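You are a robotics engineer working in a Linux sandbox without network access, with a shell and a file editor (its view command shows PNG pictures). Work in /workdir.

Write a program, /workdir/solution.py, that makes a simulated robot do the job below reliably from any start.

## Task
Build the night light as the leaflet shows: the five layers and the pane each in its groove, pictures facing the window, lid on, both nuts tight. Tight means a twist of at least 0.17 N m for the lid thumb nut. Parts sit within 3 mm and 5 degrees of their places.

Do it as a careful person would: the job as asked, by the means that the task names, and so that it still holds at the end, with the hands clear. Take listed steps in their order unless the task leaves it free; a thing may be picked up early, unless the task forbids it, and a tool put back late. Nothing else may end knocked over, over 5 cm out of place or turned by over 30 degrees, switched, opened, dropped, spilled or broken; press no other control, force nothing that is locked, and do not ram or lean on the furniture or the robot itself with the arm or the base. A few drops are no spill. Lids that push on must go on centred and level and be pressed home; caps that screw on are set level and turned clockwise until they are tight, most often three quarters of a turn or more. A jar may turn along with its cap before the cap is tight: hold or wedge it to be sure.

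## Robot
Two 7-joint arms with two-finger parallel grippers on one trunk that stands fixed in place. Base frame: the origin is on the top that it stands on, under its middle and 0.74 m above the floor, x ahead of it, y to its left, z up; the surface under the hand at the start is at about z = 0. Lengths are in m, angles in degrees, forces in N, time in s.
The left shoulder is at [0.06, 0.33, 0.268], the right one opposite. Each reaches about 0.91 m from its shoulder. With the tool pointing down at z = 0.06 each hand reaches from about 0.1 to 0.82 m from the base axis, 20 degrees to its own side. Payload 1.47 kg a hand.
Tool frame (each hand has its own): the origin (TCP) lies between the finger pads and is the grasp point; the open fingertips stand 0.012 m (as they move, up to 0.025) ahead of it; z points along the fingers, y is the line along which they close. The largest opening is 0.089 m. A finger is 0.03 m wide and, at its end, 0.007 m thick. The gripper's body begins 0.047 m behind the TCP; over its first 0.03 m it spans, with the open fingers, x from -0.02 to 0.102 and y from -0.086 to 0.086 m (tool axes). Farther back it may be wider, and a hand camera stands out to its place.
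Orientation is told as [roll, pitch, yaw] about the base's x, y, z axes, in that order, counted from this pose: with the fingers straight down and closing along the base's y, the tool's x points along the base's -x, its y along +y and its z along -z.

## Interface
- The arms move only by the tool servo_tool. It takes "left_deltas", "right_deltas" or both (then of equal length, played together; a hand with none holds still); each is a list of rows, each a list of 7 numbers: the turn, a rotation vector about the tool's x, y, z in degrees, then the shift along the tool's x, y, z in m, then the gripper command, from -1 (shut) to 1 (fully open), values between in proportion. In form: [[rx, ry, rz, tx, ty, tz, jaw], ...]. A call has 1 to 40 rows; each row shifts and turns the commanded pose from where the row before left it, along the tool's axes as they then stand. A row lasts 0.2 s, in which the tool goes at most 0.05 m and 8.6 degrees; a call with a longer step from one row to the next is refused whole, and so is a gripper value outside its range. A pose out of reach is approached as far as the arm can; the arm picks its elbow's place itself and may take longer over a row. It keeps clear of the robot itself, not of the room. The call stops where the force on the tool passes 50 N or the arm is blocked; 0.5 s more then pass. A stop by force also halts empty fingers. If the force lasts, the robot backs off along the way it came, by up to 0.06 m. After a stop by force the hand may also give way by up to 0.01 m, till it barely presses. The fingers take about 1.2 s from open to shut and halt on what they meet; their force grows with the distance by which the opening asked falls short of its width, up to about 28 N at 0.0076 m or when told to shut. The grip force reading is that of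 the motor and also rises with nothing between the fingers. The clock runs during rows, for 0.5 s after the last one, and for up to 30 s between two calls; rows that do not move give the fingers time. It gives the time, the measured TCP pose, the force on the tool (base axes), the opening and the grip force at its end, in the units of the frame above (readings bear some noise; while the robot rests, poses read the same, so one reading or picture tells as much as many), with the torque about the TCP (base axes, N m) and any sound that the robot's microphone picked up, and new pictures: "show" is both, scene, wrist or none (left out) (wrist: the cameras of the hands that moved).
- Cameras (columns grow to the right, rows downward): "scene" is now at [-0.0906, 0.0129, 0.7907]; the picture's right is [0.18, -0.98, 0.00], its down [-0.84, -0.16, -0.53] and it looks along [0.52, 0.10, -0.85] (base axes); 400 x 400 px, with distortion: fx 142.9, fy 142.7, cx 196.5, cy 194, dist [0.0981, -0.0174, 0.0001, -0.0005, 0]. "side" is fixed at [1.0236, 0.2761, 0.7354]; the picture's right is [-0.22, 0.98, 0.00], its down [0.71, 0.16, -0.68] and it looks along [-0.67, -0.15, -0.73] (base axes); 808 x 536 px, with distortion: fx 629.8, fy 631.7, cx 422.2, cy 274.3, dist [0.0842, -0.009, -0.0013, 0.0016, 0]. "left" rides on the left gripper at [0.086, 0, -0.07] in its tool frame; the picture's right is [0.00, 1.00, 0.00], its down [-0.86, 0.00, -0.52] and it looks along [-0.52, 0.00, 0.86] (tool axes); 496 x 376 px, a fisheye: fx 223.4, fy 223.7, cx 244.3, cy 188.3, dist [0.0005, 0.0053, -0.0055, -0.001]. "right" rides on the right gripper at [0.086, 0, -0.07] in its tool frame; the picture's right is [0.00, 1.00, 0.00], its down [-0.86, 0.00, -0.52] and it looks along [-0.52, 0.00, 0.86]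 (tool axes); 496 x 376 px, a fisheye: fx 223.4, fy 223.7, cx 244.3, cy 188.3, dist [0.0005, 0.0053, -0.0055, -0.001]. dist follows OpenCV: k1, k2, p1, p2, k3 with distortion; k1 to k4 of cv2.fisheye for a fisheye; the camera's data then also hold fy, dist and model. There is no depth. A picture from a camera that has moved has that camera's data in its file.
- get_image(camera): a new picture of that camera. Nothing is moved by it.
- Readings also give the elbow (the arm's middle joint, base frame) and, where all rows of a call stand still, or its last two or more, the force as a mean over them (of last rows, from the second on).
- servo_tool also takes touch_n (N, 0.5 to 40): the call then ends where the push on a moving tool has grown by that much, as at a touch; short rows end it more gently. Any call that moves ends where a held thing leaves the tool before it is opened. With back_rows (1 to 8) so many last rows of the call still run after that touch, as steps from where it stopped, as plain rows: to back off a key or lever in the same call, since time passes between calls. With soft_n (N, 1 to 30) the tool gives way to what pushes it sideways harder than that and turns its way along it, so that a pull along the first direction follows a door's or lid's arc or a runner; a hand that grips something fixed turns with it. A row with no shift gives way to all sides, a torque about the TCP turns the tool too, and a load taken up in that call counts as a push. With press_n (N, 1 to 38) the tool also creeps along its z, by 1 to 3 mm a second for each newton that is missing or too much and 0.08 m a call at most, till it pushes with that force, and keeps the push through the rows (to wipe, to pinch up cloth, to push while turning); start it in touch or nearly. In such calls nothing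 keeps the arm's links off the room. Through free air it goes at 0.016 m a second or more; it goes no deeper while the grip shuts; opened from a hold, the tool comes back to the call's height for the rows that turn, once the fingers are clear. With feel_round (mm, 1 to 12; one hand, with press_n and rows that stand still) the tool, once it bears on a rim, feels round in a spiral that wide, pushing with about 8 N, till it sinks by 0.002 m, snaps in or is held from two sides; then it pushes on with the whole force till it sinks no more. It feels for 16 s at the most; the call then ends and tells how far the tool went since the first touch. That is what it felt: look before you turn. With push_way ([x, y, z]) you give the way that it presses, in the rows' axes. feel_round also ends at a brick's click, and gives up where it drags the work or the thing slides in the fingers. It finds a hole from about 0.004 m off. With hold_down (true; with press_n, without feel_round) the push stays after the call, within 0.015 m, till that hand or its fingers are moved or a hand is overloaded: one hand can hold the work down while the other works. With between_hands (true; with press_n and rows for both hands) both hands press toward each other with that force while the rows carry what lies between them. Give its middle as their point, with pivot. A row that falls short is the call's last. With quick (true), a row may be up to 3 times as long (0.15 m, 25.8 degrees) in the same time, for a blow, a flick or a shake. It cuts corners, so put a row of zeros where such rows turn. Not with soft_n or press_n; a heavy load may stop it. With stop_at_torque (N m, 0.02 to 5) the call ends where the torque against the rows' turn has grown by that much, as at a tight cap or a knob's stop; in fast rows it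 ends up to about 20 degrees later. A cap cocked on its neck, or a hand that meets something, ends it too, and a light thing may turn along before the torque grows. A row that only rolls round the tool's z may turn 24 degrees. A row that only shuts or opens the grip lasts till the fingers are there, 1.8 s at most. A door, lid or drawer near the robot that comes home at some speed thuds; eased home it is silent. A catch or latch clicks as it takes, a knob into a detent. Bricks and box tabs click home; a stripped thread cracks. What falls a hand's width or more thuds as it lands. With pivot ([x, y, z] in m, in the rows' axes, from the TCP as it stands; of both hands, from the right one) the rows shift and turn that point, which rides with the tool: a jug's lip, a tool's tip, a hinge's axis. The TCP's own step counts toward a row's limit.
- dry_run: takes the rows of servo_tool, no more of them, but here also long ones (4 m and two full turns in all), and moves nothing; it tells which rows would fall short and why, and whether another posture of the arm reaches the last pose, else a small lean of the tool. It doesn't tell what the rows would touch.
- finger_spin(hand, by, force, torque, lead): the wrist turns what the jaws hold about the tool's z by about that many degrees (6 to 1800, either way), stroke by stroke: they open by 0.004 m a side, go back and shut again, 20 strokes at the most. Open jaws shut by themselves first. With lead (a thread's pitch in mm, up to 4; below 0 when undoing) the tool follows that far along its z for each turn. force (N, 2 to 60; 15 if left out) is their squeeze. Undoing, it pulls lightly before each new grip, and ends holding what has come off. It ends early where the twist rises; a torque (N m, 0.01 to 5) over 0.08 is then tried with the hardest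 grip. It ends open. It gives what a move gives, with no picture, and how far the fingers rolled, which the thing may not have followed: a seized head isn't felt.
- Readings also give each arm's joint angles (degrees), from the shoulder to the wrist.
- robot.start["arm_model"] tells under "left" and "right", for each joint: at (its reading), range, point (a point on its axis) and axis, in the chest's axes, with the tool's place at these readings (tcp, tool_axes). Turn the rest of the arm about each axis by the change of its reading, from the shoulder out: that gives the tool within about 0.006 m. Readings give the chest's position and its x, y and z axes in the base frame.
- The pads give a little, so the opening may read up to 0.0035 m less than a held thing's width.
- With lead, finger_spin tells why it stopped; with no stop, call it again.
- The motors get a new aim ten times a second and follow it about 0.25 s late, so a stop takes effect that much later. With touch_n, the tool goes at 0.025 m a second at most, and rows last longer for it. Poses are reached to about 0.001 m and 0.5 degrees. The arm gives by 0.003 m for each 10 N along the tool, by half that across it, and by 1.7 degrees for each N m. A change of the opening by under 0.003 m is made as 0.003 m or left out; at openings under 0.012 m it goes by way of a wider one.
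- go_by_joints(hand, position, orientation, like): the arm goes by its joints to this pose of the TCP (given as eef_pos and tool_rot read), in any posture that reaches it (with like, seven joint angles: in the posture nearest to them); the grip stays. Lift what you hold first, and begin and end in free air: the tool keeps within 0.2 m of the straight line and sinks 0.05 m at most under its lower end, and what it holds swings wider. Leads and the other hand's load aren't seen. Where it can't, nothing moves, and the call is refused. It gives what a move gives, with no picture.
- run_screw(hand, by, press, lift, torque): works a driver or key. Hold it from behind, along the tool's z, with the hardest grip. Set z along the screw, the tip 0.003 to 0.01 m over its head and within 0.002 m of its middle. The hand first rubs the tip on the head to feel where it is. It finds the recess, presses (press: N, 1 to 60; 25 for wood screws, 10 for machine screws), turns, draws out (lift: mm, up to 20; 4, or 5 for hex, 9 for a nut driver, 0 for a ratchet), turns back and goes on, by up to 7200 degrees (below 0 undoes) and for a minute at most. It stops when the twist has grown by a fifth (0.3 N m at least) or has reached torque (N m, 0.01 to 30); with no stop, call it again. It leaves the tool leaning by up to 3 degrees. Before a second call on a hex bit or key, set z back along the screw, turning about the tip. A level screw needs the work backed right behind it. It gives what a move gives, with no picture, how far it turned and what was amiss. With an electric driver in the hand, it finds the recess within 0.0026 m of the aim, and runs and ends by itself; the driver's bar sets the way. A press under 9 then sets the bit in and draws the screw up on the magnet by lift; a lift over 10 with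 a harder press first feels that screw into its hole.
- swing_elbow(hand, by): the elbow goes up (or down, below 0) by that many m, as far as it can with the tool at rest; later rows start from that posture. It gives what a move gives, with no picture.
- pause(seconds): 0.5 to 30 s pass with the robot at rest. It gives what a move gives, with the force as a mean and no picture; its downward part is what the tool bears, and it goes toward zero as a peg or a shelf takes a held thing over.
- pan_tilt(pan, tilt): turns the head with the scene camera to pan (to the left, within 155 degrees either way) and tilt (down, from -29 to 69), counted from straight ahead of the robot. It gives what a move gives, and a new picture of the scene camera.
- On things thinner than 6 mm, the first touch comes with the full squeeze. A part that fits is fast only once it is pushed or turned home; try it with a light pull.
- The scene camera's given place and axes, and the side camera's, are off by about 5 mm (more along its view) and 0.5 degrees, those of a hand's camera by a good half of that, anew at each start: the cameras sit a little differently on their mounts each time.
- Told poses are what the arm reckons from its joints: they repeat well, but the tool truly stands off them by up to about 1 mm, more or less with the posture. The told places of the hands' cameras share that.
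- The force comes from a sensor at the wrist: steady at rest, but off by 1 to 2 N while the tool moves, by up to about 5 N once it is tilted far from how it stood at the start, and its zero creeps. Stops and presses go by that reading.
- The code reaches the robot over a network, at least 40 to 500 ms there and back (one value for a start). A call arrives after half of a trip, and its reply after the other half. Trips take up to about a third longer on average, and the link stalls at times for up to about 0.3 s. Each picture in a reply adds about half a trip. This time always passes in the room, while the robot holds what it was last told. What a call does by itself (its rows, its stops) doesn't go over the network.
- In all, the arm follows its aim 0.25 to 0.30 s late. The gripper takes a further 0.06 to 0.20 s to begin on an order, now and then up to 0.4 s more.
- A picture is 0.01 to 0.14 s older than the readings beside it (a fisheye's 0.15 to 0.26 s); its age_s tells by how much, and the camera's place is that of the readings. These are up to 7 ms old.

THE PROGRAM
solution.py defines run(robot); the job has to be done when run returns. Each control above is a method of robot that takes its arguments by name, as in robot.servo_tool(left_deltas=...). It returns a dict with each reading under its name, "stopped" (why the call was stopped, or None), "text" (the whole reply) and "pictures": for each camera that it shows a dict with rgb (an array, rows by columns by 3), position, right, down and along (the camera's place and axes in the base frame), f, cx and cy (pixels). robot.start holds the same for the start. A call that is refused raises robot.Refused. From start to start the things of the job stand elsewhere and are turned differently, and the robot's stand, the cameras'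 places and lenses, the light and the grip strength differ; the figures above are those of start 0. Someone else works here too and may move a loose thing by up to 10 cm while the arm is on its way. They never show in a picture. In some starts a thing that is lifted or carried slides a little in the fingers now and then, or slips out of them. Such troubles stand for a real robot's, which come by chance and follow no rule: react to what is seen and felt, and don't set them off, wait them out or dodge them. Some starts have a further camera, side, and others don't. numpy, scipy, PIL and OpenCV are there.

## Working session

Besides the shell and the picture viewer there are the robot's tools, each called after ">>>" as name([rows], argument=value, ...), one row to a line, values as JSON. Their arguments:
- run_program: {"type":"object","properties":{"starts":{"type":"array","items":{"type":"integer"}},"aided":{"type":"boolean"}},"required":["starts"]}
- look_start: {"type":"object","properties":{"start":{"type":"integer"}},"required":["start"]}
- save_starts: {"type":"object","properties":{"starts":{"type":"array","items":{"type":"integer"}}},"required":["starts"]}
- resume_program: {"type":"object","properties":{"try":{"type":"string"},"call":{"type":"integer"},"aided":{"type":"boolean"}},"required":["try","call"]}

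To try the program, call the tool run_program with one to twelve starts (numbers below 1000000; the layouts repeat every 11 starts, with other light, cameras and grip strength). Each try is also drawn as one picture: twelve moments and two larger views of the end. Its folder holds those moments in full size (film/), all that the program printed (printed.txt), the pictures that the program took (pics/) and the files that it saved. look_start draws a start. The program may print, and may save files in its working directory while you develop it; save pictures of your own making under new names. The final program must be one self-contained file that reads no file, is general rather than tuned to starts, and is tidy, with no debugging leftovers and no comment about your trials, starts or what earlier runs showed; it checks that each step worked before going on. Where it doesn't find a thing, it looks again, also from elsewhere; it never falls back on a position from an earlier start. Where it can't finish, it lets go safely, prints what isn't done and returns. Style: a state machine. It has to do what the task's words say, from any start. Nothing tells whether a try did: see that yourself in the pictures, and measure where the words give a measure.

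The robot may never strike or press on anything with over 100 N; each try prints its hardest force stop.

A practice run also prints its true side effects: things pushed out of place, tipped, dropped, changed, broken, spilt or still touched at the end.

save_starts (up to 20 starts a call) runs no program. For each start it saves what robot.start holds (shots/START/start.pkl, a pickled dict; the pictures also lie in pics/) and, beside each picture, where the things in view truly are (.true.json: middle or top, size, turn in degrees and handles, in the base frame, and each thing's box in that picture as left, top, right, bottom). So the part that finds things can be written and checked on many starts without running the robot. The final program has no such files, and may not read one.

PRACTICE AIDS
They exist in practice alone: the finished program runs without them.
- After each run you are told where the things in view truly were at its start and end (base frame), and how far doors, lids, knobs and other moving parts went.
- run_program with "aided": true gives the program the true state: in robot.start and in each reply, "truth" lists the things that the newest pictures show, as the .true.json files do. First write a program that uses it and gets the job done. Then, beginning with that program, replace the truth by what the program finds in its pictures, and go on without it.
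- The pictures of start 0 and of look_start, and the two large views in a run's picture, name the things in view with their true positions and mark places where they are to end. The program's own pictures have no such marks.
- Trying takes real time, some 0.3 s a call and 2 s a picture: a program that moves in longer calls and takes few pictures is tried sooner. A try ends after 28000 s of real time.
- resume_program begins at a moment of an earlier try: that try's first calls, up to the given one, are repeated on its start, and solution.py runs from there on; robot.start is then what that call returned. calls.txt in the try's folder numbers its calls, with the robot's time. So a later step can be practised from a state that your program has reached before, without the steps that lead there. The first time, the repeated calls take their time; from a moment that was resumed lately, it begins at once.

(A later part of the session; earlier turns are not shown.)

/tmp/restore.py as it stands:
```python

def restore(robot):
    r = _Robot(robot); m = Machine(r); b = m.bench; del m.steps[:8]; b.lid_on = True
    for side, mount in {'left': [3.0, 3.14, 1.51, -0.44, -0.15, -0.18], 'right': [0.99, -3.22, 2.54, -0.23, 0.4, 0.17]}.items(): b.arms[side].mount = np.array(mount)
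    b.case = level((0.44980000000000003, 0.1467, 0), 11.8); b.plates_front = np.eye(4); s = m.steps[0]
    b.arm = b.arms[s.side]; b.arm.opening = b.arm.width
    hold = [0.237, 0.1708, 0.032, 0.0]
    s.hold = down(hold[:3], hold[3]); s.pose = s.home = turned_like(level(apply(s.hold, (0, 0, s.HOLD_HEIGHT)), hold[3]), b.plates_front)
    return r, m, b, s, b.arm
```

```bash
cd /workdir && cat src/f_steps.py
```

```text
# ---------------------------------------------------------------------------------------- steps

class State(Enum):
    FIND = auto()
    PICK = auto()
    AIM = auto()
    PLACE = auto()
    RUN_DOWN = auto()
    TIGHTEN = auto()
    CHECK = auto()
    PUT_BACK = auto()
    NEXT = auto()
    FINISH = auto()
    DONE = auto()


# Where a part is set, from where it is reckoned to fit, as one attempt after another misses.
OFFSETS = [(0, 0), (0.0012, 0), (-0.0012, 0), (0, 0.0012), (0, -0.0012)]


class Step:
    """Takes one part to its place. A method for each state does its work and returns the next."""
    side = "right"
    carry_height = CLEAR_HEIGHT

    def __init__(self, bench, thing, name):
        self.bench, self.thing, self.name = bench, thing, name
        self.pose = None  # where the part was last seen
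        self.hold = None  # the tool's pose for taking it
        self.grip = None  # its pose in the tool's frame
        self.goal = None  # the tool's pose with the part in its place
        self.misses = 0

    @property
    def arm(self):
        return self.bench.arm

    def sightings(self, height, yaws=HALF_TURN):
        return self.bench.sightings(self.thing, height, self.pose, yaws, [self.bench.case_box()])

    def take(self, width, load):
        """Goes down to the hold and grasps the part, which the fingers centre between them."""
        arm = self.arm
        if not arm.feel_toward(self.hold, 0.005):
            raise Trouble("the fingers met something on their way down")
        arm.grasp(width, load)
        x, _, z = place_of(inverse(arm.pose) @ self.pose)
        nominal = inverse(self.hold) @ upright(self.pose)
        self.grip = shift(x, 0, z) @ turn(*rotation_between(np.eye(4), nominal))

    def measure_grip(self, view, freedom):
        """Corrects the part's pose in the hand from this picture."""
        seen = self.thing.refine([view], view.tool @ self.grip, freedom, (6, 3, 2, 1.5))
        if seen is None:
            raise Trouble("it doesn't sit in the hand as it should")
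        self.grip = inverse(view.tool) @ seen

    def raised(self, lift):
        return shift(z=lift) @ self.goal

    def line_up(self, lift, points, tolerance):
        """Holds the part this far above its place, with these points of it right over theirs."""
        self.goal = self.goal @ shift(*OFFSETS[self.misses % len(OFFSETS)])
        self.arm.settle(self.raised(lift), apply(self.grip, points), tolerance)

    def lower(self, lift, near_enough, step):
        """Lowers the part until it is `lift` above its place or rests on something."""
        arm = self.arm
        bottom, limit = (self.raised(height)[2, 3] for height in (lift, near_enough))
        arm.feel_toward(self.raised(lift), step)
        if arm.height > limit:
            arm.ease_down(0.006)
            arm.feel_toward(at_height(arm.pose, bottom), step)
        if arm.height > limit:
            self.misses += 1
            arm.move(at_height(arm.aim, self.carry_height), GENTLE)
            raise Trouble("it didn't go into its place")

    def put_back(self):
        """Sets the part down where it was taken from."""
        arm = self.arm
        arm.travel(at_height(self.hold, self.carry_height), self.carry_height, 0.02)
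        for aside in (0, 0.0015, -0.0015, 0.003, -0.003):
            spot = self.hold @ shift(y=aside)
            arm.move(shift(z=0.03) @ spot, GENTLE)
            arm.settle(shift(z=0.022) @ spot, [place_of(self.grip)])
            arm.feel_toward(spot)
            if arm.height < spot[2, 3] + 0.009:
                break
        arm.open(arm.width + 0.02)
        return State.FIND


class PlateStep(Step):
    side = "left"
    carry_height = 0.25
    HOLD_HEIGHT = 0.007  # of the TCP over the top edge
    LOAD = ((-0.075, -0.003, 0.004), (0.075, 0.003, 0.11))
    FEET = [(-PLATE_LENGTH / 2, 0, -PLATE_HEIGHT), (PLATE_LENGTH / 2, 0, -PLATE_HEIGHT)]

    def __init__(self, bench, groove):
        super().__init__(bench, PLATES[groove], PLATES[groove].name)
        self.seat = shift(0, (groove - 2.5) * GROOVE_PITCH, GROOVE_TOP)

    @staticmethod
    def viewpoint(pose):
        """The tool pose that has the camera in the plate's plane."""
        return overhead(place_of(pose), 180 + wrap(yaw_of(pose), 180), pose[2, 3] + 0.085, 0.04)

    def find_front(self, sky):
        """The sky's pose with +y toward the side that shows the moon."""
        xs, zs = np.meshgrid(np.linspace(-0.06, 0.06, 80), np.linspace(-0.06, -0.01, 20))
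        face = np.dstack([xs, 0 * xs, zs])
        counts = []
        for side in (1, -1):
            self.arm.travel(self.viewpoint(sky @ shift(y=side * 0.06)))
            yellow = chroma(50)(self.arm.look().colours(apply(sky, face)))
            counts.append(np.sum(yellow > np.median(yellow) + 40))
        return sky if counts[0] >= counts[1] else sky @ turn(z=180)

    def find(self):
        bench = self.bench
        bench.use(self.side).open(0.024)
        pose = bench.locate(self.thing, self.sightings(RACK_TOP), self.viewpoint)
        if bench.plates_front is None:
            bench.plates_front = self.find_front(upright(pose))
        self.pose = turned_like(pose, bench.plates_front)
        return State.PICK

    def pick(self):
        """A plate that has fallen back into its slot may lean. It is then taken above the slot as
        before, so that the fingers right it."""
        arm = self.arm
        hold = down(apply(self.pose, (0, 0, self.HOLD_HEIGHT)), yaw_of(self.viewpoint(self.pose)))
        lean = 0 if self.hold is None else (inverse(self.hold) @ hold)[1, 3]
        self.hold = hold @ shift(y=-lean) if abs(lean) < 0.009 else hold
        arm.travel(shift(z=0.03) @ self.hold)
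        arm.settle(shift(z=0.024) @ self.hold, [(-0.07, 0, 0.1), (0.07, 0, 0.1)], 0.0006)
        self.take(PLATE_THICKNESS, self.LOAD)
        arm.move(at_height(self.hold, self.carry_height), GENTLE)
        return State.AIM

    def aim(self):
        bench, arm = self.bench, self.arm
        for _ in range(4):
            self.goal = bench.case @ self.seat @ inverse(self.grip)
            arm.travel(at_height(self.goal, self.carry_height), self.carry_height, 0.02)
            if bench.sight_case(arm.look()):
                break
        self.goal = bench.case @ self.seat @ inverse(self.grip)
        arm.move(self.raised(PLATE_HEIGHT + 0.012), GENTLE)
        view = arm.look()
        if not bench.sight_case(view):
            raise Trouble("the case has moved")
        self.measure_grip(view, (0.5, 1, 0, 0.5, 0, 0.5))
        self.goal = bench.case @ self.seat @ inverse(self.grip)
        self.line_up(PLATE_HEIGHT + 0.009, self.FEET, 0.0005)
        return State.PLACE

    def place(self):
        """The fingers can't follow the plate all the way; it drops the last bit in its groove."""
        self.lower(0.012, PLATE_HEIGHT / 2, 0.005)
        self.arm.open(0.008)
        return State.CHECK

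    def check(self):
        bench = self.bench
        arm = bench.use(self.side)
        arm.travel(self.viewpoint(bench.case @ self.seat), step=0.02)
        view = arm.look()
        bench.sight_case(view)
        seat = bench.case @ self.seat
        seen = self.thing.refine([view], seat, (1e3, 1e3, 10, 0, 0, 1e3), (5, 3, 2, 1.5))
        if seen is None or distance(seen, seat) > 0.005:
            raise Missing("it isn't home in its groove")
        return State.NEXT


class LidStep(Step):
    carry_height = 0.2
    HOLD_HEIGHT = LAMP_TOP + 0.005
    LOAD = ((-0.092, -0.06, 0.02), (0.092, 0.06, 0.036))
    HOLES = [(-STUD_OFFSET, 0, 0), (STUD_OFFSET, 0, 0)]

    def __init__(self, bench):
        super().__init__(bench, LID, "lid")

    def hold_for(self, pose):
        """A reachable tool pose at the lamp box that keeps the camera off the case, or None."""
        on_case = pose[2, 3] > CASE_HEIGHT / 2
        for half in (0, 180):
            hold = down(apply(pose, (0, 0, self.HOLD_HEIGHT)), wrap(yaw_of(pose), 180) + half)
            if (on_case or self.bench.clears_case(hold)) and self.arm.reaches(hold):
                return hold
        return None

    def viewpoint(self, pose):
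        self.hold = self.hold_for(pose)
        if self.hold is None:
            return None
        return overhead(place_of(pose), yaw_of(self.hold), max(CLEAR_HEIGHT, pose[2, 3] + 0.1), 0.03)

    def find(self):
        self.bench.use(self.side).open(0.06)
        self.pose = self.bench.locate(LID, self.sightings(LID_REST), self.viewpoint)
        return State.PICK

    def pick(self):
        arm = self.arm
        arm.travel(shift(z=0.04) @ self.hold)
        seen = LID.find(arm.look(), self.pose, 0.01, np.arange(-4, 5, 2))
        if seen is None:
            raise Trouble("it isn't where it was")
        self.pose = seen
        self.hold = down(apply(seen, (0, 0, self.HOLD_HEIGHT)), yaw_of(turned_like(seen, self.hold)))
        self.take(LAMP_WIDTH, self.LOAD)
        arm.move(aloft(self.hold, self.carry_height), GENTLE)
        return State.AIM

    def goal_now(self):
        """The tool's pose with the lid on the case and the camera at the far end."""
        seat = at_height(self.bench.case, CASE_HEIGHT)
        goals = (pose @ inverse(self.grip) for pose in (seat, seat @ turn(z=180)))
        return max(goals, key=lambda goal: goal[0, 0])

    def aim(self):
        """The lid hides the case, so it is first held back far enough for one end to show."""
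        bench, arm = self.bench, self.arm
        for _ in range(4):
            arm.travel(at_height(self.goal_now(), 0.24) @ shift(-0.035), self.carry_height, 0.02)
            if bench.sight_case(arm.look()):
                break
        self.goal = self.goal_now()
        arm.move(self.raised(0.04), GENTLE)
        self.measure_grip(arm.look(), (5, 1, 5, 0.3, 0.3, 0.5))
        self.goal = self.goal_now()
        self.line_up(0.028, self.HOLES, 0.0004)
        return State.PLACE

    def place(self):
        self.lower(-0.006, 0.014, SLOW)
        self.arm.open(0.05)
        return State.CHECK

    def check(self):
        bench = self.bench
        arm = bench.use(self.side)
        seat = at_height(bench.case, CASE_HEIGHT)
        arm.travel(overhead(place_of(seat), yaw_of(self.goal_now()), 0.21, 0.07), self.carry_height, 0.02)
        self.pose = LID.find(arm.look(), seat, MOVED_BY, SMALL_TURNS)
        if self.pose is None or abs(self.pose[2, 3] - CASE_HEIGHT) > 0.003 or distance(self.pose, seat) > 0.006:
            raise Missing("it doesn't lie flat on the case")
        bench.case, bench.lid_on = at_height(self.pose, 0.0), True
        return State.NEXT


class NutStep(Step):
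    HOLD_HEIGHT, TURN_HEIGHT = 0.0135, 0.0145  # of the TCP over its top
    LOAD = ((-0.013, -0.013, 0.012), (0.013, 0.013, 0.032))
    THREAD_START, SEATED = 0.137, 0.133  # heights of its top
    PITCH = 1.0  # mm
    SNUG, TIGHT, AIMED_AT = 0.1, 0.17, 0.2  # twists in N m

    def __init__(self, bench, end, name):
        super().__init__(bench, NUT, name)
        self.end = end
        self.twists = []  # the highest of each go at tightening

    def viewpoint(self, pose):
        """Also chooses a reachable hold that keeps the camera off the case."""
        for yaw in self.arm.sign * np.array([0, 90, 45, 135, 180, -135]):
            self.hold = down(apply(pose, (0, 0, self.HOLD_HEIGHT)), yaw)
            goal = overhead(place_of(pose), yaw, CLEAR_HEIGHT)
            if self.bench.clears_case(self.hold) and self.arm.reaches(goal, aloft(self.hold, CLEAR_HEIGHT), self.hold):
                return goal
        return None

    def find(self):
        self.bench.use(self.side).open(0.05)
        self.pose = self.bench.locate(NUT, self.sightings(BOARD_TOP + NUT_HEIGHT, [0]), self.viewpoint, [0])
        return State.PICK

    def pick(self):
        arm = self.arm
        arm.travel(shift(z=0.035) @ self.hold)
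        seen = NUT.refine([self.bench.close_view, arm.look()], self.pose, ANY_PLACE, (10, 5, 2, 1.5))
        if seen is None:
            raise Trouble("it isn't where it was")
        self.pose = seen
        self.hold = down(apply(seen, (0, 0, self.HOLD_HEIGHT)), yaw_of(self.hold))
        arm.settle(shift(z=0.015) @ self.hold, [(0, 0, 0.02)])
        self.take(NUT_DIAMETER, self.LOAD)
        arm.move(shift(z=0.04) @ self.hold, GENTLE)
        arm.move(aloft(self.hold, CLEAR_HEIGHT), GENTLE)
        return State.AIM

    def stud(self, height=STUD_TOP):
        return self.bench.case @ shift(self.end * STUD_OFFSET, 0, height)

    def look_at_stud(self):
        """A picture from right above the stud, with the fingers over the lid."""
        for _ in range(4):
            yaw = yaw_of(self.bench.case) + (180 if self.end > 0 else 0)
            self.arm.travel(overhead(place_of(self.stud()), yaw, 0.185), step=0.02)
            view = self.arm.look()
            if self.bench.sight_case(view):
                return view
        raise Trouble("the case doesn't keep still")

    def aim(self):
        arm = self.arm
        view = self.look_at_stud()
        stud = STUD.find(view, self.stud(), 0.003, [0])
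        if stud is None:
            raise Trouble("its stud isn't to be seen")
        seen, _ = fit([view], NUT_HOLE, green, view.tool @ self.grip, (0, 0, 5, 0, 0, 0), (6, 3, 1.5))
        self.grip = inverse(view.tool) @ seen
        tool = down((*stud[:2, 3], self.THREAD_START), yaw_of(view.tool))
        self.goal = tool @ shift(*-place_of(self.grip))
        arm.travel(self.raised(0.02), step=0.02)
        self.line_up(0.013, [(0, 0, -NUT_HEIGHT)], 0.0003)
        return State.PLACE

    def place(self):
        self.lower(-0.004, 0.005, 0.002)
        self.pose = at_height(upright(self.goal @ self.grip), self.THREAD_START)
        self.arm.open(0.034)
        return State.RUN_DOWN

    def run_down(self):
        arm = self.arm
        self.hold = down(apply(self.pose, (0, 0, self.TURN_HEIGHT)), yaw_of(arm.pose))
        if distance(arm.pose, self.hold) > 0.01:
            arm.travel(shift(z=0.015) @ self.hold)
        if not arm.feel_toward(self.hold):
            raise Trouble("the fingers met something on their way down")
        if not any(arm.spin(900, self.SNUG, self.PITCH) for _ in range(3)):
            raise Trouble("it doesn't run down its thread")
        return State.TIGHTEN

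    def tighten(self):
        """Turns it in small steps with the hardest grip, one step past the twist aimed at.
        The twist is the mean of three readings."""
        arm = self.arm
        arm.move(at_height(arm.pose, self.SEATED + self.TURN_HEIGHT), SLOW)
        zero, readings, twist = arm.twist, [], 0.0
        arm.grasp(NUT_DIAMETER, None)
        for _ in range(10):
            arm.play([arm.row(0, 0, 3, 0, 0, 0)])
            if twist >= self.AIMED_AT:
                break
            readings.append(arm.twist - zero)
            twist = max(twist, sum(readings[-3:]) / 3)
        self.twists.append(twist)
        return State.CHECK

    def check(self):
        """Two pictures tell how high the nut sits."""
        arm = self.bench.use(self.side)
        arm.open(0.04)
        above = self.look_at_stud()
        seen = NUT.find(above, self.stud(self.SEATED), 0.004, [0])
        if seen is None:
            raise Missing("it isn't on its stud")
        arm.move(arm.aim @ shift(0.06), 0.02)
        self.pose, _ = fit([above, arm.look()], NUT.edges, NUT.fine, seen, ANY_PLACE, (10, 5, 2, 1.5))
        if self.twists and distance(self.pose, self.stud(self.SEATED)) > 0.0025:
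            self.twists = []
            raise Trouble("it doesn't sit on the lid")
        if max(self.twists, default=0) < self.AIMED_AT and len(self.twists) < 4:
            return State.RUN_DOWN
        if max(self.twists) < self.TIGHT:
            print(f"The {self.name} may not be tight: the twist only read {max(self.twists):.2f} N m.")
        return State.NEXT
```

```bash
cd /workdir && cat dev/u4.py; echo ------; cat dev/e21.py; echo ------; cat dev/e22.py
```

```text
from t import *
import itertools
S=build('a','b','c'); globals().update({k:v for k,v in vars(S).items() if k[0]!='_'})
def block(size, spacing):
    """The silhouette of a box that hangs from the origin."""
    edges = []
    for face in (turn(), turn(x=90), turn(x=180), turn(x=-90), turn(y=90), turn(y=-90)):
        x, y, z = np.abs(size @ face[:3, :3])
        edges.append(rectangle((0, 0, z / 2), (x, y), spacing).moved(shift(z=-size[2] / 2) @ face))
    return sum(edges[1:], edges[0])
def contrast(views, edges, tint, pose, shifts, gap):
    """for each shift"""
    edges = edges.moved(pose); total = 0
    for view in views:
        inside, outside = (tint(view.colours(shifts[:, None] + edges.point + k * gap * edges.rise)) for k in (1, -1))
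        total += np.tanh((inside - outside) / 15).mean(axis=1)
    return total / len(views)
def sheet_edges(depth, spacing, bar):
    e = rectangle((0, 0, 0), (PLATE_LENGTH, depth), spacing, margin=0.005).moved(shift(z=-depth / 2) @ turn(x=90))
    if bar: e = e + e[e.rise[:, 2] > 0.5][1:-1].moved(shift(z=depth - 0.014))
    return e
RESTS = [(0, 0.004)] + [(lean, 0.016) for lean in range(0, 90, 6)] + [(90, 0.0175), (99, 0.017), (106, 0.029), (90, 0.0015)]
def fallen(views, thing, slot, expected):
    pane = thing.name == 'pane'; depth = 0.008 if pane else PLATE_HEIGHT
    flat = sheet_edges(depth, 0.014, not pane); solid = block(np.array((PLATE_LENGTH, 0.003, depth)), 0.008)
    if not pane:
        bar = block(np.array((0.12, 0.003, 0.014)), 0.008); solid = solid + bar[bar.point[:, 2] < -0.0135]
    shifts = np.array([(x, y, 0) for x in np.arange(-0.02, 0.021, 0.005) for y in np.arange(-0.13, 0.131, 0.004)]) @ slot[:3, :3].T
    C = []
    for (lean, foot), side, yaw in itertools.product(RESTS, (1, -1), range(-8, 9, 4)):
        if pane and lean not in (0, 90): continue
        pose = at_height(slot, foot) @ turn(z=yaw) @ turn(x=side * lean) @ shift(z=PLATE_HEIGHT)
        s = contrast(views, flat, thing.coarse, pose, shifts, 0.003); C.append((s.max(), shift(*shifts[s.argmax()]) @ pose, lean * side, foot))
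    C.sort(key=lambda c: -c[0]); R = []
    for s, pose, lean, foot in C[:10]:
        p, sup = fit(views, solid, thing.fine, pose, (1e3, 1e3, 1e3, 0 if pane else 1e3, 1e3, 1e3), (5, 3, 2, 1.5))
        s2 = contrast(views, flat, thing.coarse, p, np.zeros((1, 3)), 0.002)[0]
        c = apply(p, (0, 0, -PLATE_HEIGHT / 2)); R.append((s2 - np.linalg.norm(c - expected), p, s, lean, foot, sup, s2, c))
    R.sort(key=lambda c: -c[0])
    for r in R[:4]: print('   %.2f coarse %.2f lean %d %.3f sup %.2f s2 %.2f' % (r[0], *r[2:7]), r[7] * 1000, 'tilt %.1f yaw %.1f' % (np.degrees(np.arccos(r[1][2, 2])), np.degrees(np.arctan2(r[1][1, 0], r[1][0, 0]))))
for r,k,slot in [('030_start118',1,(0.661,0.017,4)),('031_start104',5,(0.67,0.096,0)),('032_start102',2,(0.668,0.214,1)),('033_start103',4,(0.67,0.172,0)),('038_start108',4,(0.67,0.172,0))]:
    V=[load(S,'/workdir/runs/%s/v%03d.pkl'%(r,i)) for i in (1,2,3)]; t=time.time()
    print(r,[(t['centre'],t['yaw'],t['tilt']) for t in V[0].truth if t['name']==NAMES[k]])
    fallen(V,PLATES[k],level((*slot[:2],0.103),slot[2]),np.array((*slot[:2],0.05))); print('  t %.1f'%(time.time()-t))
------

def run(robot):
    r, m, b, s, arm = restore(robot)
    T = lambda tag: _tell(r, tag, arm, 'forest', 'meadow')
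    arm.open(0.034)
    hold = down((0.669, 0.175, 0.112), 181)
    arm.travel(shift(z=0.03) @ hold); arm.look(); T('above')
    arm.feel_toward(hold); T('down')
    arm.open(0.0); T('shut'); arm.look()
    arm.move(shift(z=0.009) @ arm.aim, SLOW); T('lifted'); arm.look()
    arm.open(arm.width + 0.004); T('eased')
    arm.open(0.024); T('open'); arm.look()
    arm.move(at_height(hold, 0.1295), SLOW); T('raised')
    arm.open(0.0); T('shut'); arm.look()
    arm.move(shift(z=0.02) @ arm.aim, SLOW); T('lifted'); arm.look()
------

def run(robot):
    r, m, b, s, arm = restore(robot)
    T = lambda tag: _tell(r, tag, arm, 'pane')
    def where():
        t = [t for t in r.reply['truth'] if 'pane' in t['name']][0]; return t['centre'], wrap(t['yaw'], 180)
    def drag(c, yaw, c2, yaw2, force=4):
        arm.open(0.0); z = 0.019 + fingertip(0.0)
        arm.travel(down((*c[:2], z + 0.015), yaw)); arm.feel_toward(down((*c[:2], z - 0.004), yaw))
        arm.play([arm.row()] * 3 + arm.rows(arm.aim, down((*c2[:2], arm.aim[2, 3]), yaw2), 0.005, 4), press_n=force); arm.aim = arm.pose
        arm.move(shift(z=0.03) @ arm.aim); T('dragged')
    arm.travel(overhead((0.66, 0.14), 180, 0.2)); arm.look()
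    for e, pinch in ((45, 0), (37, 0), (50, 1), (42, 1)):
        c, y = where(); drag(np.add(c, (0, -0.03, 0)), 180, (0.66, 0.175), 180)
        c, y = where(); print('=====', e, pinch)
        foot = level((c[0], c[1], 0.016), y) @ shift(y=-PLATE_HEIGHT / 2)
        arm.open(0.022)
        depth = (0.016 - 0.0015 - 0.007 * math.cos(math.radians(e))) / math.sin(math.radians(e))
        def tool(phi):
            edge = apply(foot @ turn(x=phi), (0, PLATE_HEIGHT, 0))
            R = level(edge, y) @ turn(x=-(90 - max(e, phi))) @ turn(z=180) @ TOOL_DOWN
            return R @ shift(0, 0.011, depth - fingertip(0.022))
        arm.travel(shift(0, 0.016, 0.04) @ tool(0)); print(arm.feel_toward(shift(0, 0.016, 0) @ tool(0)), _p(tool(0))); T('beside')
        arm.feel_toward(at_height(tool(0), arm.height)); T('under')
        if pinch: arm.open(0.0); T('pinched')
        for phi in (3, 6, 10, 20, 30, 40):
            arm.move(tool(phi), 0.003); T('phi %d' % phi)
        for phi in (30, 20, 10, 3): 
            if phi == 20: arm.open(0.022)
            arm.move(tool(phi), 0.005)
        arm.move(shift(y=0.03) @ arm.aim, GENTLE); arm.move(shift(z=0.1) @ arm.aim)
```

```bash
cd /workdir && cat dev/t.py; echo ------; cat dev/debug.py; echo ------; cat dev/res.py; echo -----; cat dev/ed.py; echo; echo ----; cat dev/e19.py; ls runs | tail -50 | tr '\n' ' '
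```

```text
import sys,glob,pickle,time,os
import numpy as np, cv2
np.set_printoptions(precision=2,suppress=True,linewidth=200)
def build(*parts):
    g={'__name__':'sol'}
    import types; m=types.ModuleType('sol'); sys.modules['sol']=m
    exec(compile(''.join(open(f).read() for f in sorted(glob.glob('/workdir/src/*.py')) if not parts or os.path.basename(f)[0] in parts),'sol','exec'),m.__dict__); return m
def load(S,f,mount=None,extra=()):
    d=pickle.load(open(sorted(glob.glob(f))[0] if '*' in f else f,'rb'))
    T=np.eye(4); T[:3,:3]=d['R']; T[:3,3]=d['p']
    if mount is None: mount=d.get('mount') if d.get('mount') is not None else np.zeros(6)
    if d.get('load') is not None: extra=[S.Box(T,*d['load'])] if extra=='load' else extra
    v=S.View(d,T,S.gripper_boxes(T,d['w'])+([] if extra=='load' else list(extra)),mount); v.truth=d.get('truth') or []; return v
def truth(S,v,name):
    t=[t for t in v.truth if t['name']==name]
    return S.level(t[0]['centre'],S.wrap(t[0]['yaw'],180)) if t else None
def draw(S,v,thing=None,pose=None,scale=2,reach=1.5,im=None,edges=None):
    if im is None: im=cv2.resize(v.rgb.astype(np.uint8),None,fx=scale,fy=scale,interpolation=cv2.INTER_CUBIC)[...,::-1].copy()
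    if thing is not None and pose is not None:
        E=(edges or thing.edges).moved(pose); seen,found,px,_=S.find_edges(v,E,thing.fine,reach); u=v.project(E.point)
        for a,s,f,q in zip(u,seen,found,px):
            if s: cv2.circle(im,tuple(int(x) for x in np.round(((a+.5)*scale-.5)*16)),20,(0,255,0) if f and np.linalg.norm(q-a)<.8 else (0,0,255),-1,cv2.LINE_AA,4)
    return im
def sheet(ims,cols,f='/workdir/v1.png'):
    h=max(i.shape[0] for i in ims); w=max(i.shape[1] for i in ims)
    ims=[cv2.copyMakeBorder(i,0,h-i.shape[0],0,w-i.shape[1],cv2.BORDER_CONSTANT) for i in ims]
    while len(ims)%cols: ims.append(0*ims[0])
    cv2.imwrite(f,np.vstack([np.hstack(ims[i:i+cols]) for i in range(0,len(ims),cols)]))
def crop(im,v,p,r,scale):
    u=(v.project(p)*scale).astype(int); im=cv2.copyMakeBorder(im,r*scale,r*scale,r*scale,r*scale,cv2.BORDER_CONSTANT); return im[u[1]:u[1]+2*r*scale,u[0]:u[0]+2*r*scale]
NAMES=['sky layer','mountain layer','forest layer','cottage layer','meadow layer','night light pane']
def xyy(S,T): return np.r_[T[:2,3]*1000,S.yaw_of(T)]
------


# ==== DEBUG (development only) ====
import pickle as _pk, time as _tm, traceback as _tb
np.set_printoptions(precision=2, suppress=True, linewidth=200)
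_LOG = open('log.txt', 'w'); _N = [0]; _T = {}; _NOW = [0.0, 0]; _KEEP = True; _SKIP = 0
def _log(*a): print('%6.1f #%d' % tuple(_NOW), *a, file=_LOG, flush=True)
def _p(T):
    if T is None: return 'None'
    return '%s y%.1f r%s' % (np.round(T[:3, 3] * 1000, 1), yaw_of(T), np.round(np.degrees(np.arcsin(T[2, :2])), 1))
def _truth(tr):
    for i, t in enumerate(tr or []):
        if 'centre' not in t: continue
        v = (tuple(t['centre']), t.get('yaw'), t.get('tilt'))
        if 'nut' in t['name']:
            v = (v[0], v[2])
            if v not in _T and not 0.14 < v[0][2]: _T[v] = 1; _log('      TRUTH nut', *v)
        elif _T.get(t['name']) != v:
            if t['name'] not in _T or 'layer' not in t['name'] and 'pane' not in t['name'] or abs(_T[t['name']][0][2] - v[0][2]) > 0.0005 or v[2] != _T[t['name']][2] or abs(v[0][2]-0.062)>0.002: _log('      TRUTH', t['name'], *v)
            _T[t['name']] = v
class _Robot:
    def __init__(s, r): s._r = r; s.start = r.start; s.Refused = r.Refused; s.reply = r.start; _truth(r.start.get('truth'))
    def __getattr__(s, n):
        def call(**k):
            _NOW[1] += 1; r = getattr(s._r, n)(**k); _NOW[0] = r.get('time_s', _NOW[0]); s.reply = r
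            if r.get('stopped') or n == 'finger_spin':
                h = k.get('hand') or ('left' if 'left_deltas' in k else 'right')
                _log('    stop', r[h + '_eef_pos'], r[h + '_tool_rot'], 'F', r[h + '_force'], r[h + '_torque'], 'w', r[h + '_grip_width'], 'J7', r[h + '_joint angles'][6], r['text'].split('head pan')[1][20:].strip().replace('\n', ' | ')[:170])
                if n == 'finger_spin': _log('      yaws', [(t['name'][-4:], t['yaw']) for t in r.get('truth', []) if 'nut' in t['name'] and t['centre'][2] > 0.1 or 'case' in t['name']])
            for h in ('left', 'right'):
                if k.get(h + '_deltas', [[0]*7])[0][2] == 3: _log('    turn', r[h + '_torque'][2], r[h + '_force'], r[h + '_grip_width'], r[h + '_eef_pos'][2], [t['yaw'] for t in r.get('truth', []) if 'nut' in t['name'] and t['centre'][2] > 0.1 or 'case' in t['name']])
                if n == 'servo_tool' and h + '_deltas' in k and 'short' in r['text']: _log('    short', r[h + '_eef_pos'], r[h + '_tool_rot'], r[h + '_joint angles'], r['text'].split('head pan')[1][20:].strip().replace('\n', ' | ')[:250])
            _truth(r.get('truth')); return r
        return call
def _wrap(cls, name, after):
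    f = getattr(cls, name) if cls else globals()[name]
    def g(*a, **k):
        r = f(*a, **k); after(r, *a, **k); return r
    setattr(cls, name, g) if cls else globals().__setitem__(name, g)
def _saw(v, arm):
    _N[0] += 1; v.n = _N[0]; d = dict(arm.robot.reply['pictures'][arm.side])
    d.update(p=arm.pose[:3, 3], R=arm.pose[:3, :3], w=arm.width, truth=arm.robot.reply.get('truth'), mount=arm.mount, load=arm.load)
    if _KEEP: _pk.dump(d, open('v%03d.pkl' % _N[0], 'wb'))
    _log('  look', _N[0], arm.side, _p(arm.pose))
_wrap(Arm, 'look', _saw)
_NAMES = {id(t.edges): t.name for t in [CASE, LID, STUD, NUT, *PLATES]}
_wrap(None, 'fit', lambda r, V, E, *a, **k: _log('    fit', _NAMES.get(id(E), '?'), [v.n for v in V], _p(r[0]), 'sup %.2f' % r[1], a[4] if len(a) > 4 else ''))
_wrap(Arm, 'settle', lambda r, arm, goal, pts, *a: _log('    settled', np.round((apply(arm.pose, pts) - apply(goal, pts))[:, :2].ravel() * 1000, 1), _p(arm.pose)))
_wrap(Arm, 'feel_toward', lambda r, arm, goal, *a, **k: _log('    felt', r, _p(arm.pose), 'goal z %.1f' % (1000 * goal[2, 3])))
_wrap(Arm, 'open', lambda r, arm, w: _log('    jaws', w, arm.width, 'T', arm.twist))
for _n in ('take', 'measure_grip'): _wrap(Step, _n, lambda r, s, *a, **k: _log('    grip', np.round(place_of(s.grip) * 1000, 2), np.round(wrap(Rotation.from_matrix((TOOL_DOWN @ s.grip)[:3, :3]).as_euler('xyz', degrees=True), 180), 2)))
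_wrap(Arm, 'park', lambda r, arm: _log('  parked', _p(arm.pose), arm.robot.reply[arm.side + '_joint angles'], arm.robot.reply[arm.side + '_elbow']))
_h = Machine.handler
def _handler(s, state):
    _log(s.steps[0].name if s.steps else '', state.name); return _h(s, state)
Machine.handler = _handler
_wrap(Machine, 'recover', lambda r, s, state, t: _log('TROUBLE', t, '->', r.name))
def run(robot):
    m = Machine(_Robot(robot)); del m.steps[:_SKIP]; m.bench.lid_on = _SKIP > 6
    m.run(); _log('END cpu %.0f' % _tm.process_time())
def _tell(r, tag, arm, *names):
    print(tag, 'w %.1f' % (arm.width * 1000), np.round(place_of(arm.pose) * 1000), 'F', r.reply.get(arm.side + '_force'), [(t['name'][:6], t['centre'], t['yaw'], t['tilt']) for t in r.reply['truth'] if any(n in t['name'] for n in names)])
------
"""res.py RUN CALL extra.py : builds solution.py = src + debug + a restore() of the machine's state from RUN's log + extra"""
import re,sys,subprocess
run,call=sys.argv[1],int(sys.argv[2]); L=[]
def lines(run):
    try: return [l for l in open('/workdir/runs/%s/log.txt'%run) if re.match(r'\s*\S+ #\d+ ',l)]
    except FileNotFoundError: return []
L=[l for l in lines(run) if int(re.search(r'#(\d+)',l).group(1))<=call]
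num=lambda s:[float(x) for x in s.split()]
mounts={}; side='left'; case=None; hold=None; step=0; state=None; lid=False; pose=None
for l in L:
    m=re.search(r'look \d+ (\w+)',l)
    if m: side=m.group(1)
    m=re.search(r'fit (case|lid) \[([\d, ]+)\] \[([^\]]*)\] y(\S+) r.*sup (\S+) (?:\[([^\]]*)\])?',l)
    if m:
        p=num(m.group(3))
        if m.group(6): mounts[side]=num(m.group(6))
        if float(m.group(5))>0.6 and (m.group(1)=='case' or p[2]>100): case=(p[0]/1000,p[1]/1000,float(m.group(4)))
    if re.search(r'#\d+ \S.* NEXT',l): step+=1; hold=None
    m=re.search(r'#\d+ \S.* (PICK|FIND|AIM)$',l.strip())
    if m: state=m.group(1)
    m=re.search(r'felt True \[([^\]]*)\] y(\S+)',l)
    if m and state=='PICK' and hold is None: hold=[x/1000 for x in num(m.group(1))]+[float(m.group(2))]
    m=re.search(r'fit sky layer \[\d+\] \[[^\]]*\] y(\S+)',l)
src=f'''
def restore(robot):
    r = _Robot(robot); m = Machine(r); b = m.bench; del m.steps[:{step}]; b.lid_on = {step>6}
    for side, mount in {mounts}.items(): b.arms[side].mount = np.array(mount)
    b.case = level(({case[0]}, {case[1]}, 0), {case[2]}); b.plates_front = np.eye(4); s = m.steps[0]
    b.arm = b.arms[s.side]; b.arm.opening = b.arm.width
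    hold = {hold}
    s.hold = down(hold[:3], hold[3]); s.pose = s.home = turned_like(level(apply(s.hold, (0, 0, s.HOLD_HEIGHT)), hold[3]), b.plates_front)
    return r, m, b, s, b.arm
'''
open('/tmp/restore.py','w').write(src); print(step,mounts,case,hold)
subprocess.run(['/workdir/mk.sh','dev/debug.py','/tmp/restore.py',*sys.argv[3:]])
-----
def sub(f,*pairs):
    f='/workdir/src/'+f if '/' not in f else f
    s=open(f).read()
    for a,b in zip(pairs[::2],pairs[1::2]):
        assert s.count(a)==1,(s.count(a),a)
        s=s.replace(a,b)
    open(f,'w').write(s)
def span(f,a,b,new):
    f='/workdir/src/'+f if '/' not in f else f
    s=open(f).read(); i=s.index(a); j=s.index(b,i) if b else len(s)
    open(f,'w').write(s[:i]+new+s[j:])

----

def run(robot):
    # simulated drops: every plate is let go once during its lift, until one doesn't fall back into its slot
    r = _Robot(robot); m = Machine(r); rng = np.random.default_rng(int(abs(robot.start['left_joint angles'][0] * 1000 + robot.start['right_joint angles'][0] * 10)))
    first = int(rng.integers(0, 6)); done = set(); move = Arm.move
    class Stop(Exception): pass
    def dropping(arm, goal, step=FAST):
        s = m.steps[0]; k = 9 - len(m.steps)
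        if k > 5: raise Stop
        if arm.load is None or k < first or k in done or arm.height > 0.125: return move(arm, goal, step)
        done.add(k); h = rng.uniform(0.02, 0.09); n = int(h / 0.01)
        rows = arm.rows(arm.aim, shift(z=h + 0.03) @ arm.aim, GENTLE)
        for row in rows[n - 1:]: row[6] = 2 * 0.007 / FULL_OPENING - 1
        arm.load = None; arm.opening = 0.007; arm.play(rows); arm.play([arm.row()] * 8); move(arm, at_height(arm.aim, 0.25)); arm.look()
        t = [t for t in r.reply['truth'] if t['name'].endswith(s.name)]
        t = t and (t[0]['centre'], t[0]['yaw'], t[0]['tilt'])
        print('DROP', s.name, '%.0f' % (h * 1000), t, 'call', _NOW[1])
        if not t or t[2] > 6: raise Stop
        raise Trouble('dropped')
    Arm.move = dropping
    try: m.run()
    except Stop: pass
022_start5 022_start6 022_start7 023_start2 024_start2 025_start1 025_start10 025_start4 025_start6 025_start7 025_start8 026_start31 026_start32 026_start33 026_start34 026_start35 026_start36 026_start38 027_start40 027_start41 027_start42 027_start43 027_start44 027_start45 027_start46 027_start47 027_start48 027_start49 027_start50 027_start51 029_start100 029_start101 029_start102 029_start103 029_start104 029_start105 029_start107 029_start108 029_start118 029_start44 030_start118 031_start104 032_start102 033_start103 034_start102 035_start102 036_start104 037_start104 038_start108 039_start49 
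```

```bash
cd /workdir && grep -h -B2 "TROUBLE it slipped" runs/02[2-7]_*/log.txt | grep "stop" | cut -c1-110 | head -40; echo; grep -c "TROUBLE" runs/02[5-7]_*/log.txt | tr '\n' ' '; echo; cat dev/u6.py; grep look runs/030_start118/log.txt; ls dev
```

```text
 136.2 #116     stop [0.6696, 0.2108, 0.251] [-0.2, -0.1, 180.0] F [0.0, 0.2, 0.3] [-0.02, 0.0, 0.0] w 0.0 J7 
 648.7 #428     stop [0.2003, 0.1403, 0.0732] [0.0, -0.1, 0.1] F [-0.2, -0.2, 0.2] [0.05, -0.03, 0.0] w 0.0 J7
 325.8 #250     stop [0.2048, 0.1025, 0.1055] [0.1, -0.1, 9.3] F [-0.4, 0.0, -0.4] [-0.03, -0.07, 0.02] w 0.0 
 438.9 #286     stop [0.1843, 0.0774, 0.1093] [0.2, 0.0, -12.5] F [-0.1, -0.2, -0.3] [0.03, -0.02, 0.0] w 0.00
 148.8 #107     stop [0.6691, 0.2099, 0.1523] [0.1, 0.0, 179.6] F [-0.2, -0.5, -0.2] [0.06, -0.02, 0.0] w 0.0 
 315.6 #248     stop [0.1909, 0.0856, 0.1662] [0.2, 0.1, -12.2] F [0.1, 0.6, 0.2] [-0.08, 0.02, -0.01] w 0.0 J
 250.9 #162     stop [0.6692, 0.1765, 0.1775] [0.1, 0.1, -178.9] F [-0.5, 0.5, -0.4] [-0.05, -0.07, 0.0] w 0.0
 584.0 #367     stop [0.2363, 0.1708, 0.1508] [0.1, -0.2, 0.0] F [-0.2, -0.2, -0.1] [0.03, -0.03, -0.01] w 0.0
 111.0 #87     stop [0.6704, 0.0206, 0.1618] [-0.2, 0.3, -179.6] F [0.2, -0.2, 0.7] [0.02, 0.03, -0.01] w 0.0 
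 198.4 #152     stop [0.6702, 0.0587, 0.1626] [0.3, 0.1, -179.8] F [0.5, -0.6, 0.5] [0.08, 0.1, 0.0] w 0.0 J7 
 210.7 #164     stop [0.6722, 0.0588, 0.1536] [0.0, 0.2, -179.8] F [0.8, 0.0, 0.9] [0.0, 0.13, 0.0] w 0.0 J7 1

runs/025_start1/log.txt:9 runs/025_start10/log.txt:11 runs/025_start4/log.txt:1 runs/025_start6/log.txt:9 runs/025_start7/log.txt:9 runs/025_start8/log.txt:9 runs/026_start31/log.txt:4 runs/026_start32/log.txt:1 runs/026_start33/log.txt:9 runs/026_start34/log.txt:0 runs/026_start35/log.txt:2 runs/026_start36/log.txt:1 runs/026_start38/log.txt:1 runs/027_start40/log.txt:0 runs/027_start41/log.txt:2 runs/027_start42/log.txt:1 runs/027_start43/log.txt:1 runs/027_start44/log.txt:9 runs/027_start45/log.txt:0 runs/027_start46/log.txt:0 runs/027_start47/log.txt:9 runs/027_start48/log.txt:1 runs/027_start49/log.txt:9 runs/027_start50/log.txt:0 runs/027_start51/log.txt:3 
from t import *
import re
S=build('a','b','c'); globals().update({k:v for k,v in vars(S).items() if k[0]!='_'})
def spot(view, guess, radius, cell=0.0015):
    span = math.ceil(radius / cell)
    image, seen = level_grid(view, BRASS, guess, span, cell)
    narrow, wide = (cv2.GaussianBlur(image * seen, (0, 0), size / cell) for size in (0.006, 0.015))
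    _, top, _, (column, row) = cv2.minMaxLoc(narrow - wide)
    return guess @ shift((column - span) * cell, (row - span) * cell), top
SOLID = drum(0, -NUT_HEAD, NUT_DIAMETER, 24) + drum(-NUT_HEAD, -NUT_HEIGHT, 0.012, 12) + NUT_HOLE + NUT_HOLE.moved(shift(z=-NUT_HEIGHT) @ turn(x=180))
def rest(views, place, verbose=False):
    R=[]
    for tilt, yaw, h in [(0, 0, 0.013), (180, 0, 0.009)] + [(90, yaw, 0.016) for yaw in range(0, 360, 30)]:
        seed = level((*place[:2], h), yaw) @ turn(x=tilt) @ shift(z=0.005)
        p, s = fit(views, SOLID, NUT.fine, seed, (1e3, 1e3, 1e3, 0, 1e3 * (tilt == 90), 0), (8, 5, 3, 1.5))
        R.append((s, tilt, p))
    R.sort(key=lambda r: -r[0]); best = {t: max(r[0] for r in R if r[1] == t) for t in (0, 90, 180)}
    if verbose:
        for s, t, p in R[:5]: print('  %.2f' % s, t, apply(p, (0, 0, -0.0065)) * 1000, 'collar toward %.0f' % np.degrees(np.arctan2(-p[1, 2], -p[0, 2])))
    return R[0], best
if __name__=='__main__':
    V=[load(S,'/workdir/runs/039_start49/v%03d.pkl'%i) for i in (1,3,4)]
    for pair in ((0,1),(0,2),(0,1,2)):
        p,top=spot(V[0],level((0.19,0.1,0.012)),0.12); print(place_of(p),top); rest([V[i] for i in pair],place_of(p),True)
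    for f in sorted(glob.glob('/workdir/runs/02[5-7]*/log.txt')):
        for m in re.finditer(r'nut PICK\n(?:.*\n){0,4}?.*fit nut \[(\d+), (\d+)\] \[([^\]]*)\]',open(f).read()):
            V=[load(S,f[:-7]+'v%03d.pkl'%int(m.group(i))) for i in (1,2)]; q=np.array(m.group(3).split(),float)/1000
            p,top=spot(V[0],level((*q[:2],0.012)),0.03); t=time.time(); (s,tilt,P),best=rest(V,place_of(p))
            print(f[14:-8],'top %.0f'%top,np.round((place_of(p)-q)[:2]*1000),tilt,' '.join('%.2f'%b for b in best.values()),(place_of(P)-q)*1000,'%.1f'%(time.time()-t))
 131.3 #4   look 1 left [614.3  16.7 240.1] y-179.7 r[0.  0.1]
 134.3 #7   look 2 left [614.5 116.3 199.9] y-179.7 r[0.  0.1]
 137.8 #10   look 3 left [614.5 -83.5 200.5] y-179.7 r[0.  0.1]
ba.py
base.py
cam.py
debug.py
e1.py
e10.py
e11.py
e12.py
e13.py
e14.py
e15.py
e16.py
e17.py
e18.py
e19.py
e2.py
e20.py
e21.py
e22.py
e23.py
e3.py
e4.py
e5.py
e6.py
e7.py
e8.py
e9.py
ed.py
ed40.py
m1.py
mont.py
mounts.pkl
p1.py
p2.py
p3.py
p4.py
p5.py
p6.py
r1.py
res.py
s1.py
slides.py
src_019
src_027
src_038
t.py
t1.py
t10.py
t11.py
t12.py
t13.py
t14.py
t2.py
t3.py
t4.py
t5.py
t6.py
t7.py
t8.py
t9.py
u1.py
u2.py
u3.py
u4.py
u5.py
u6.py
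```

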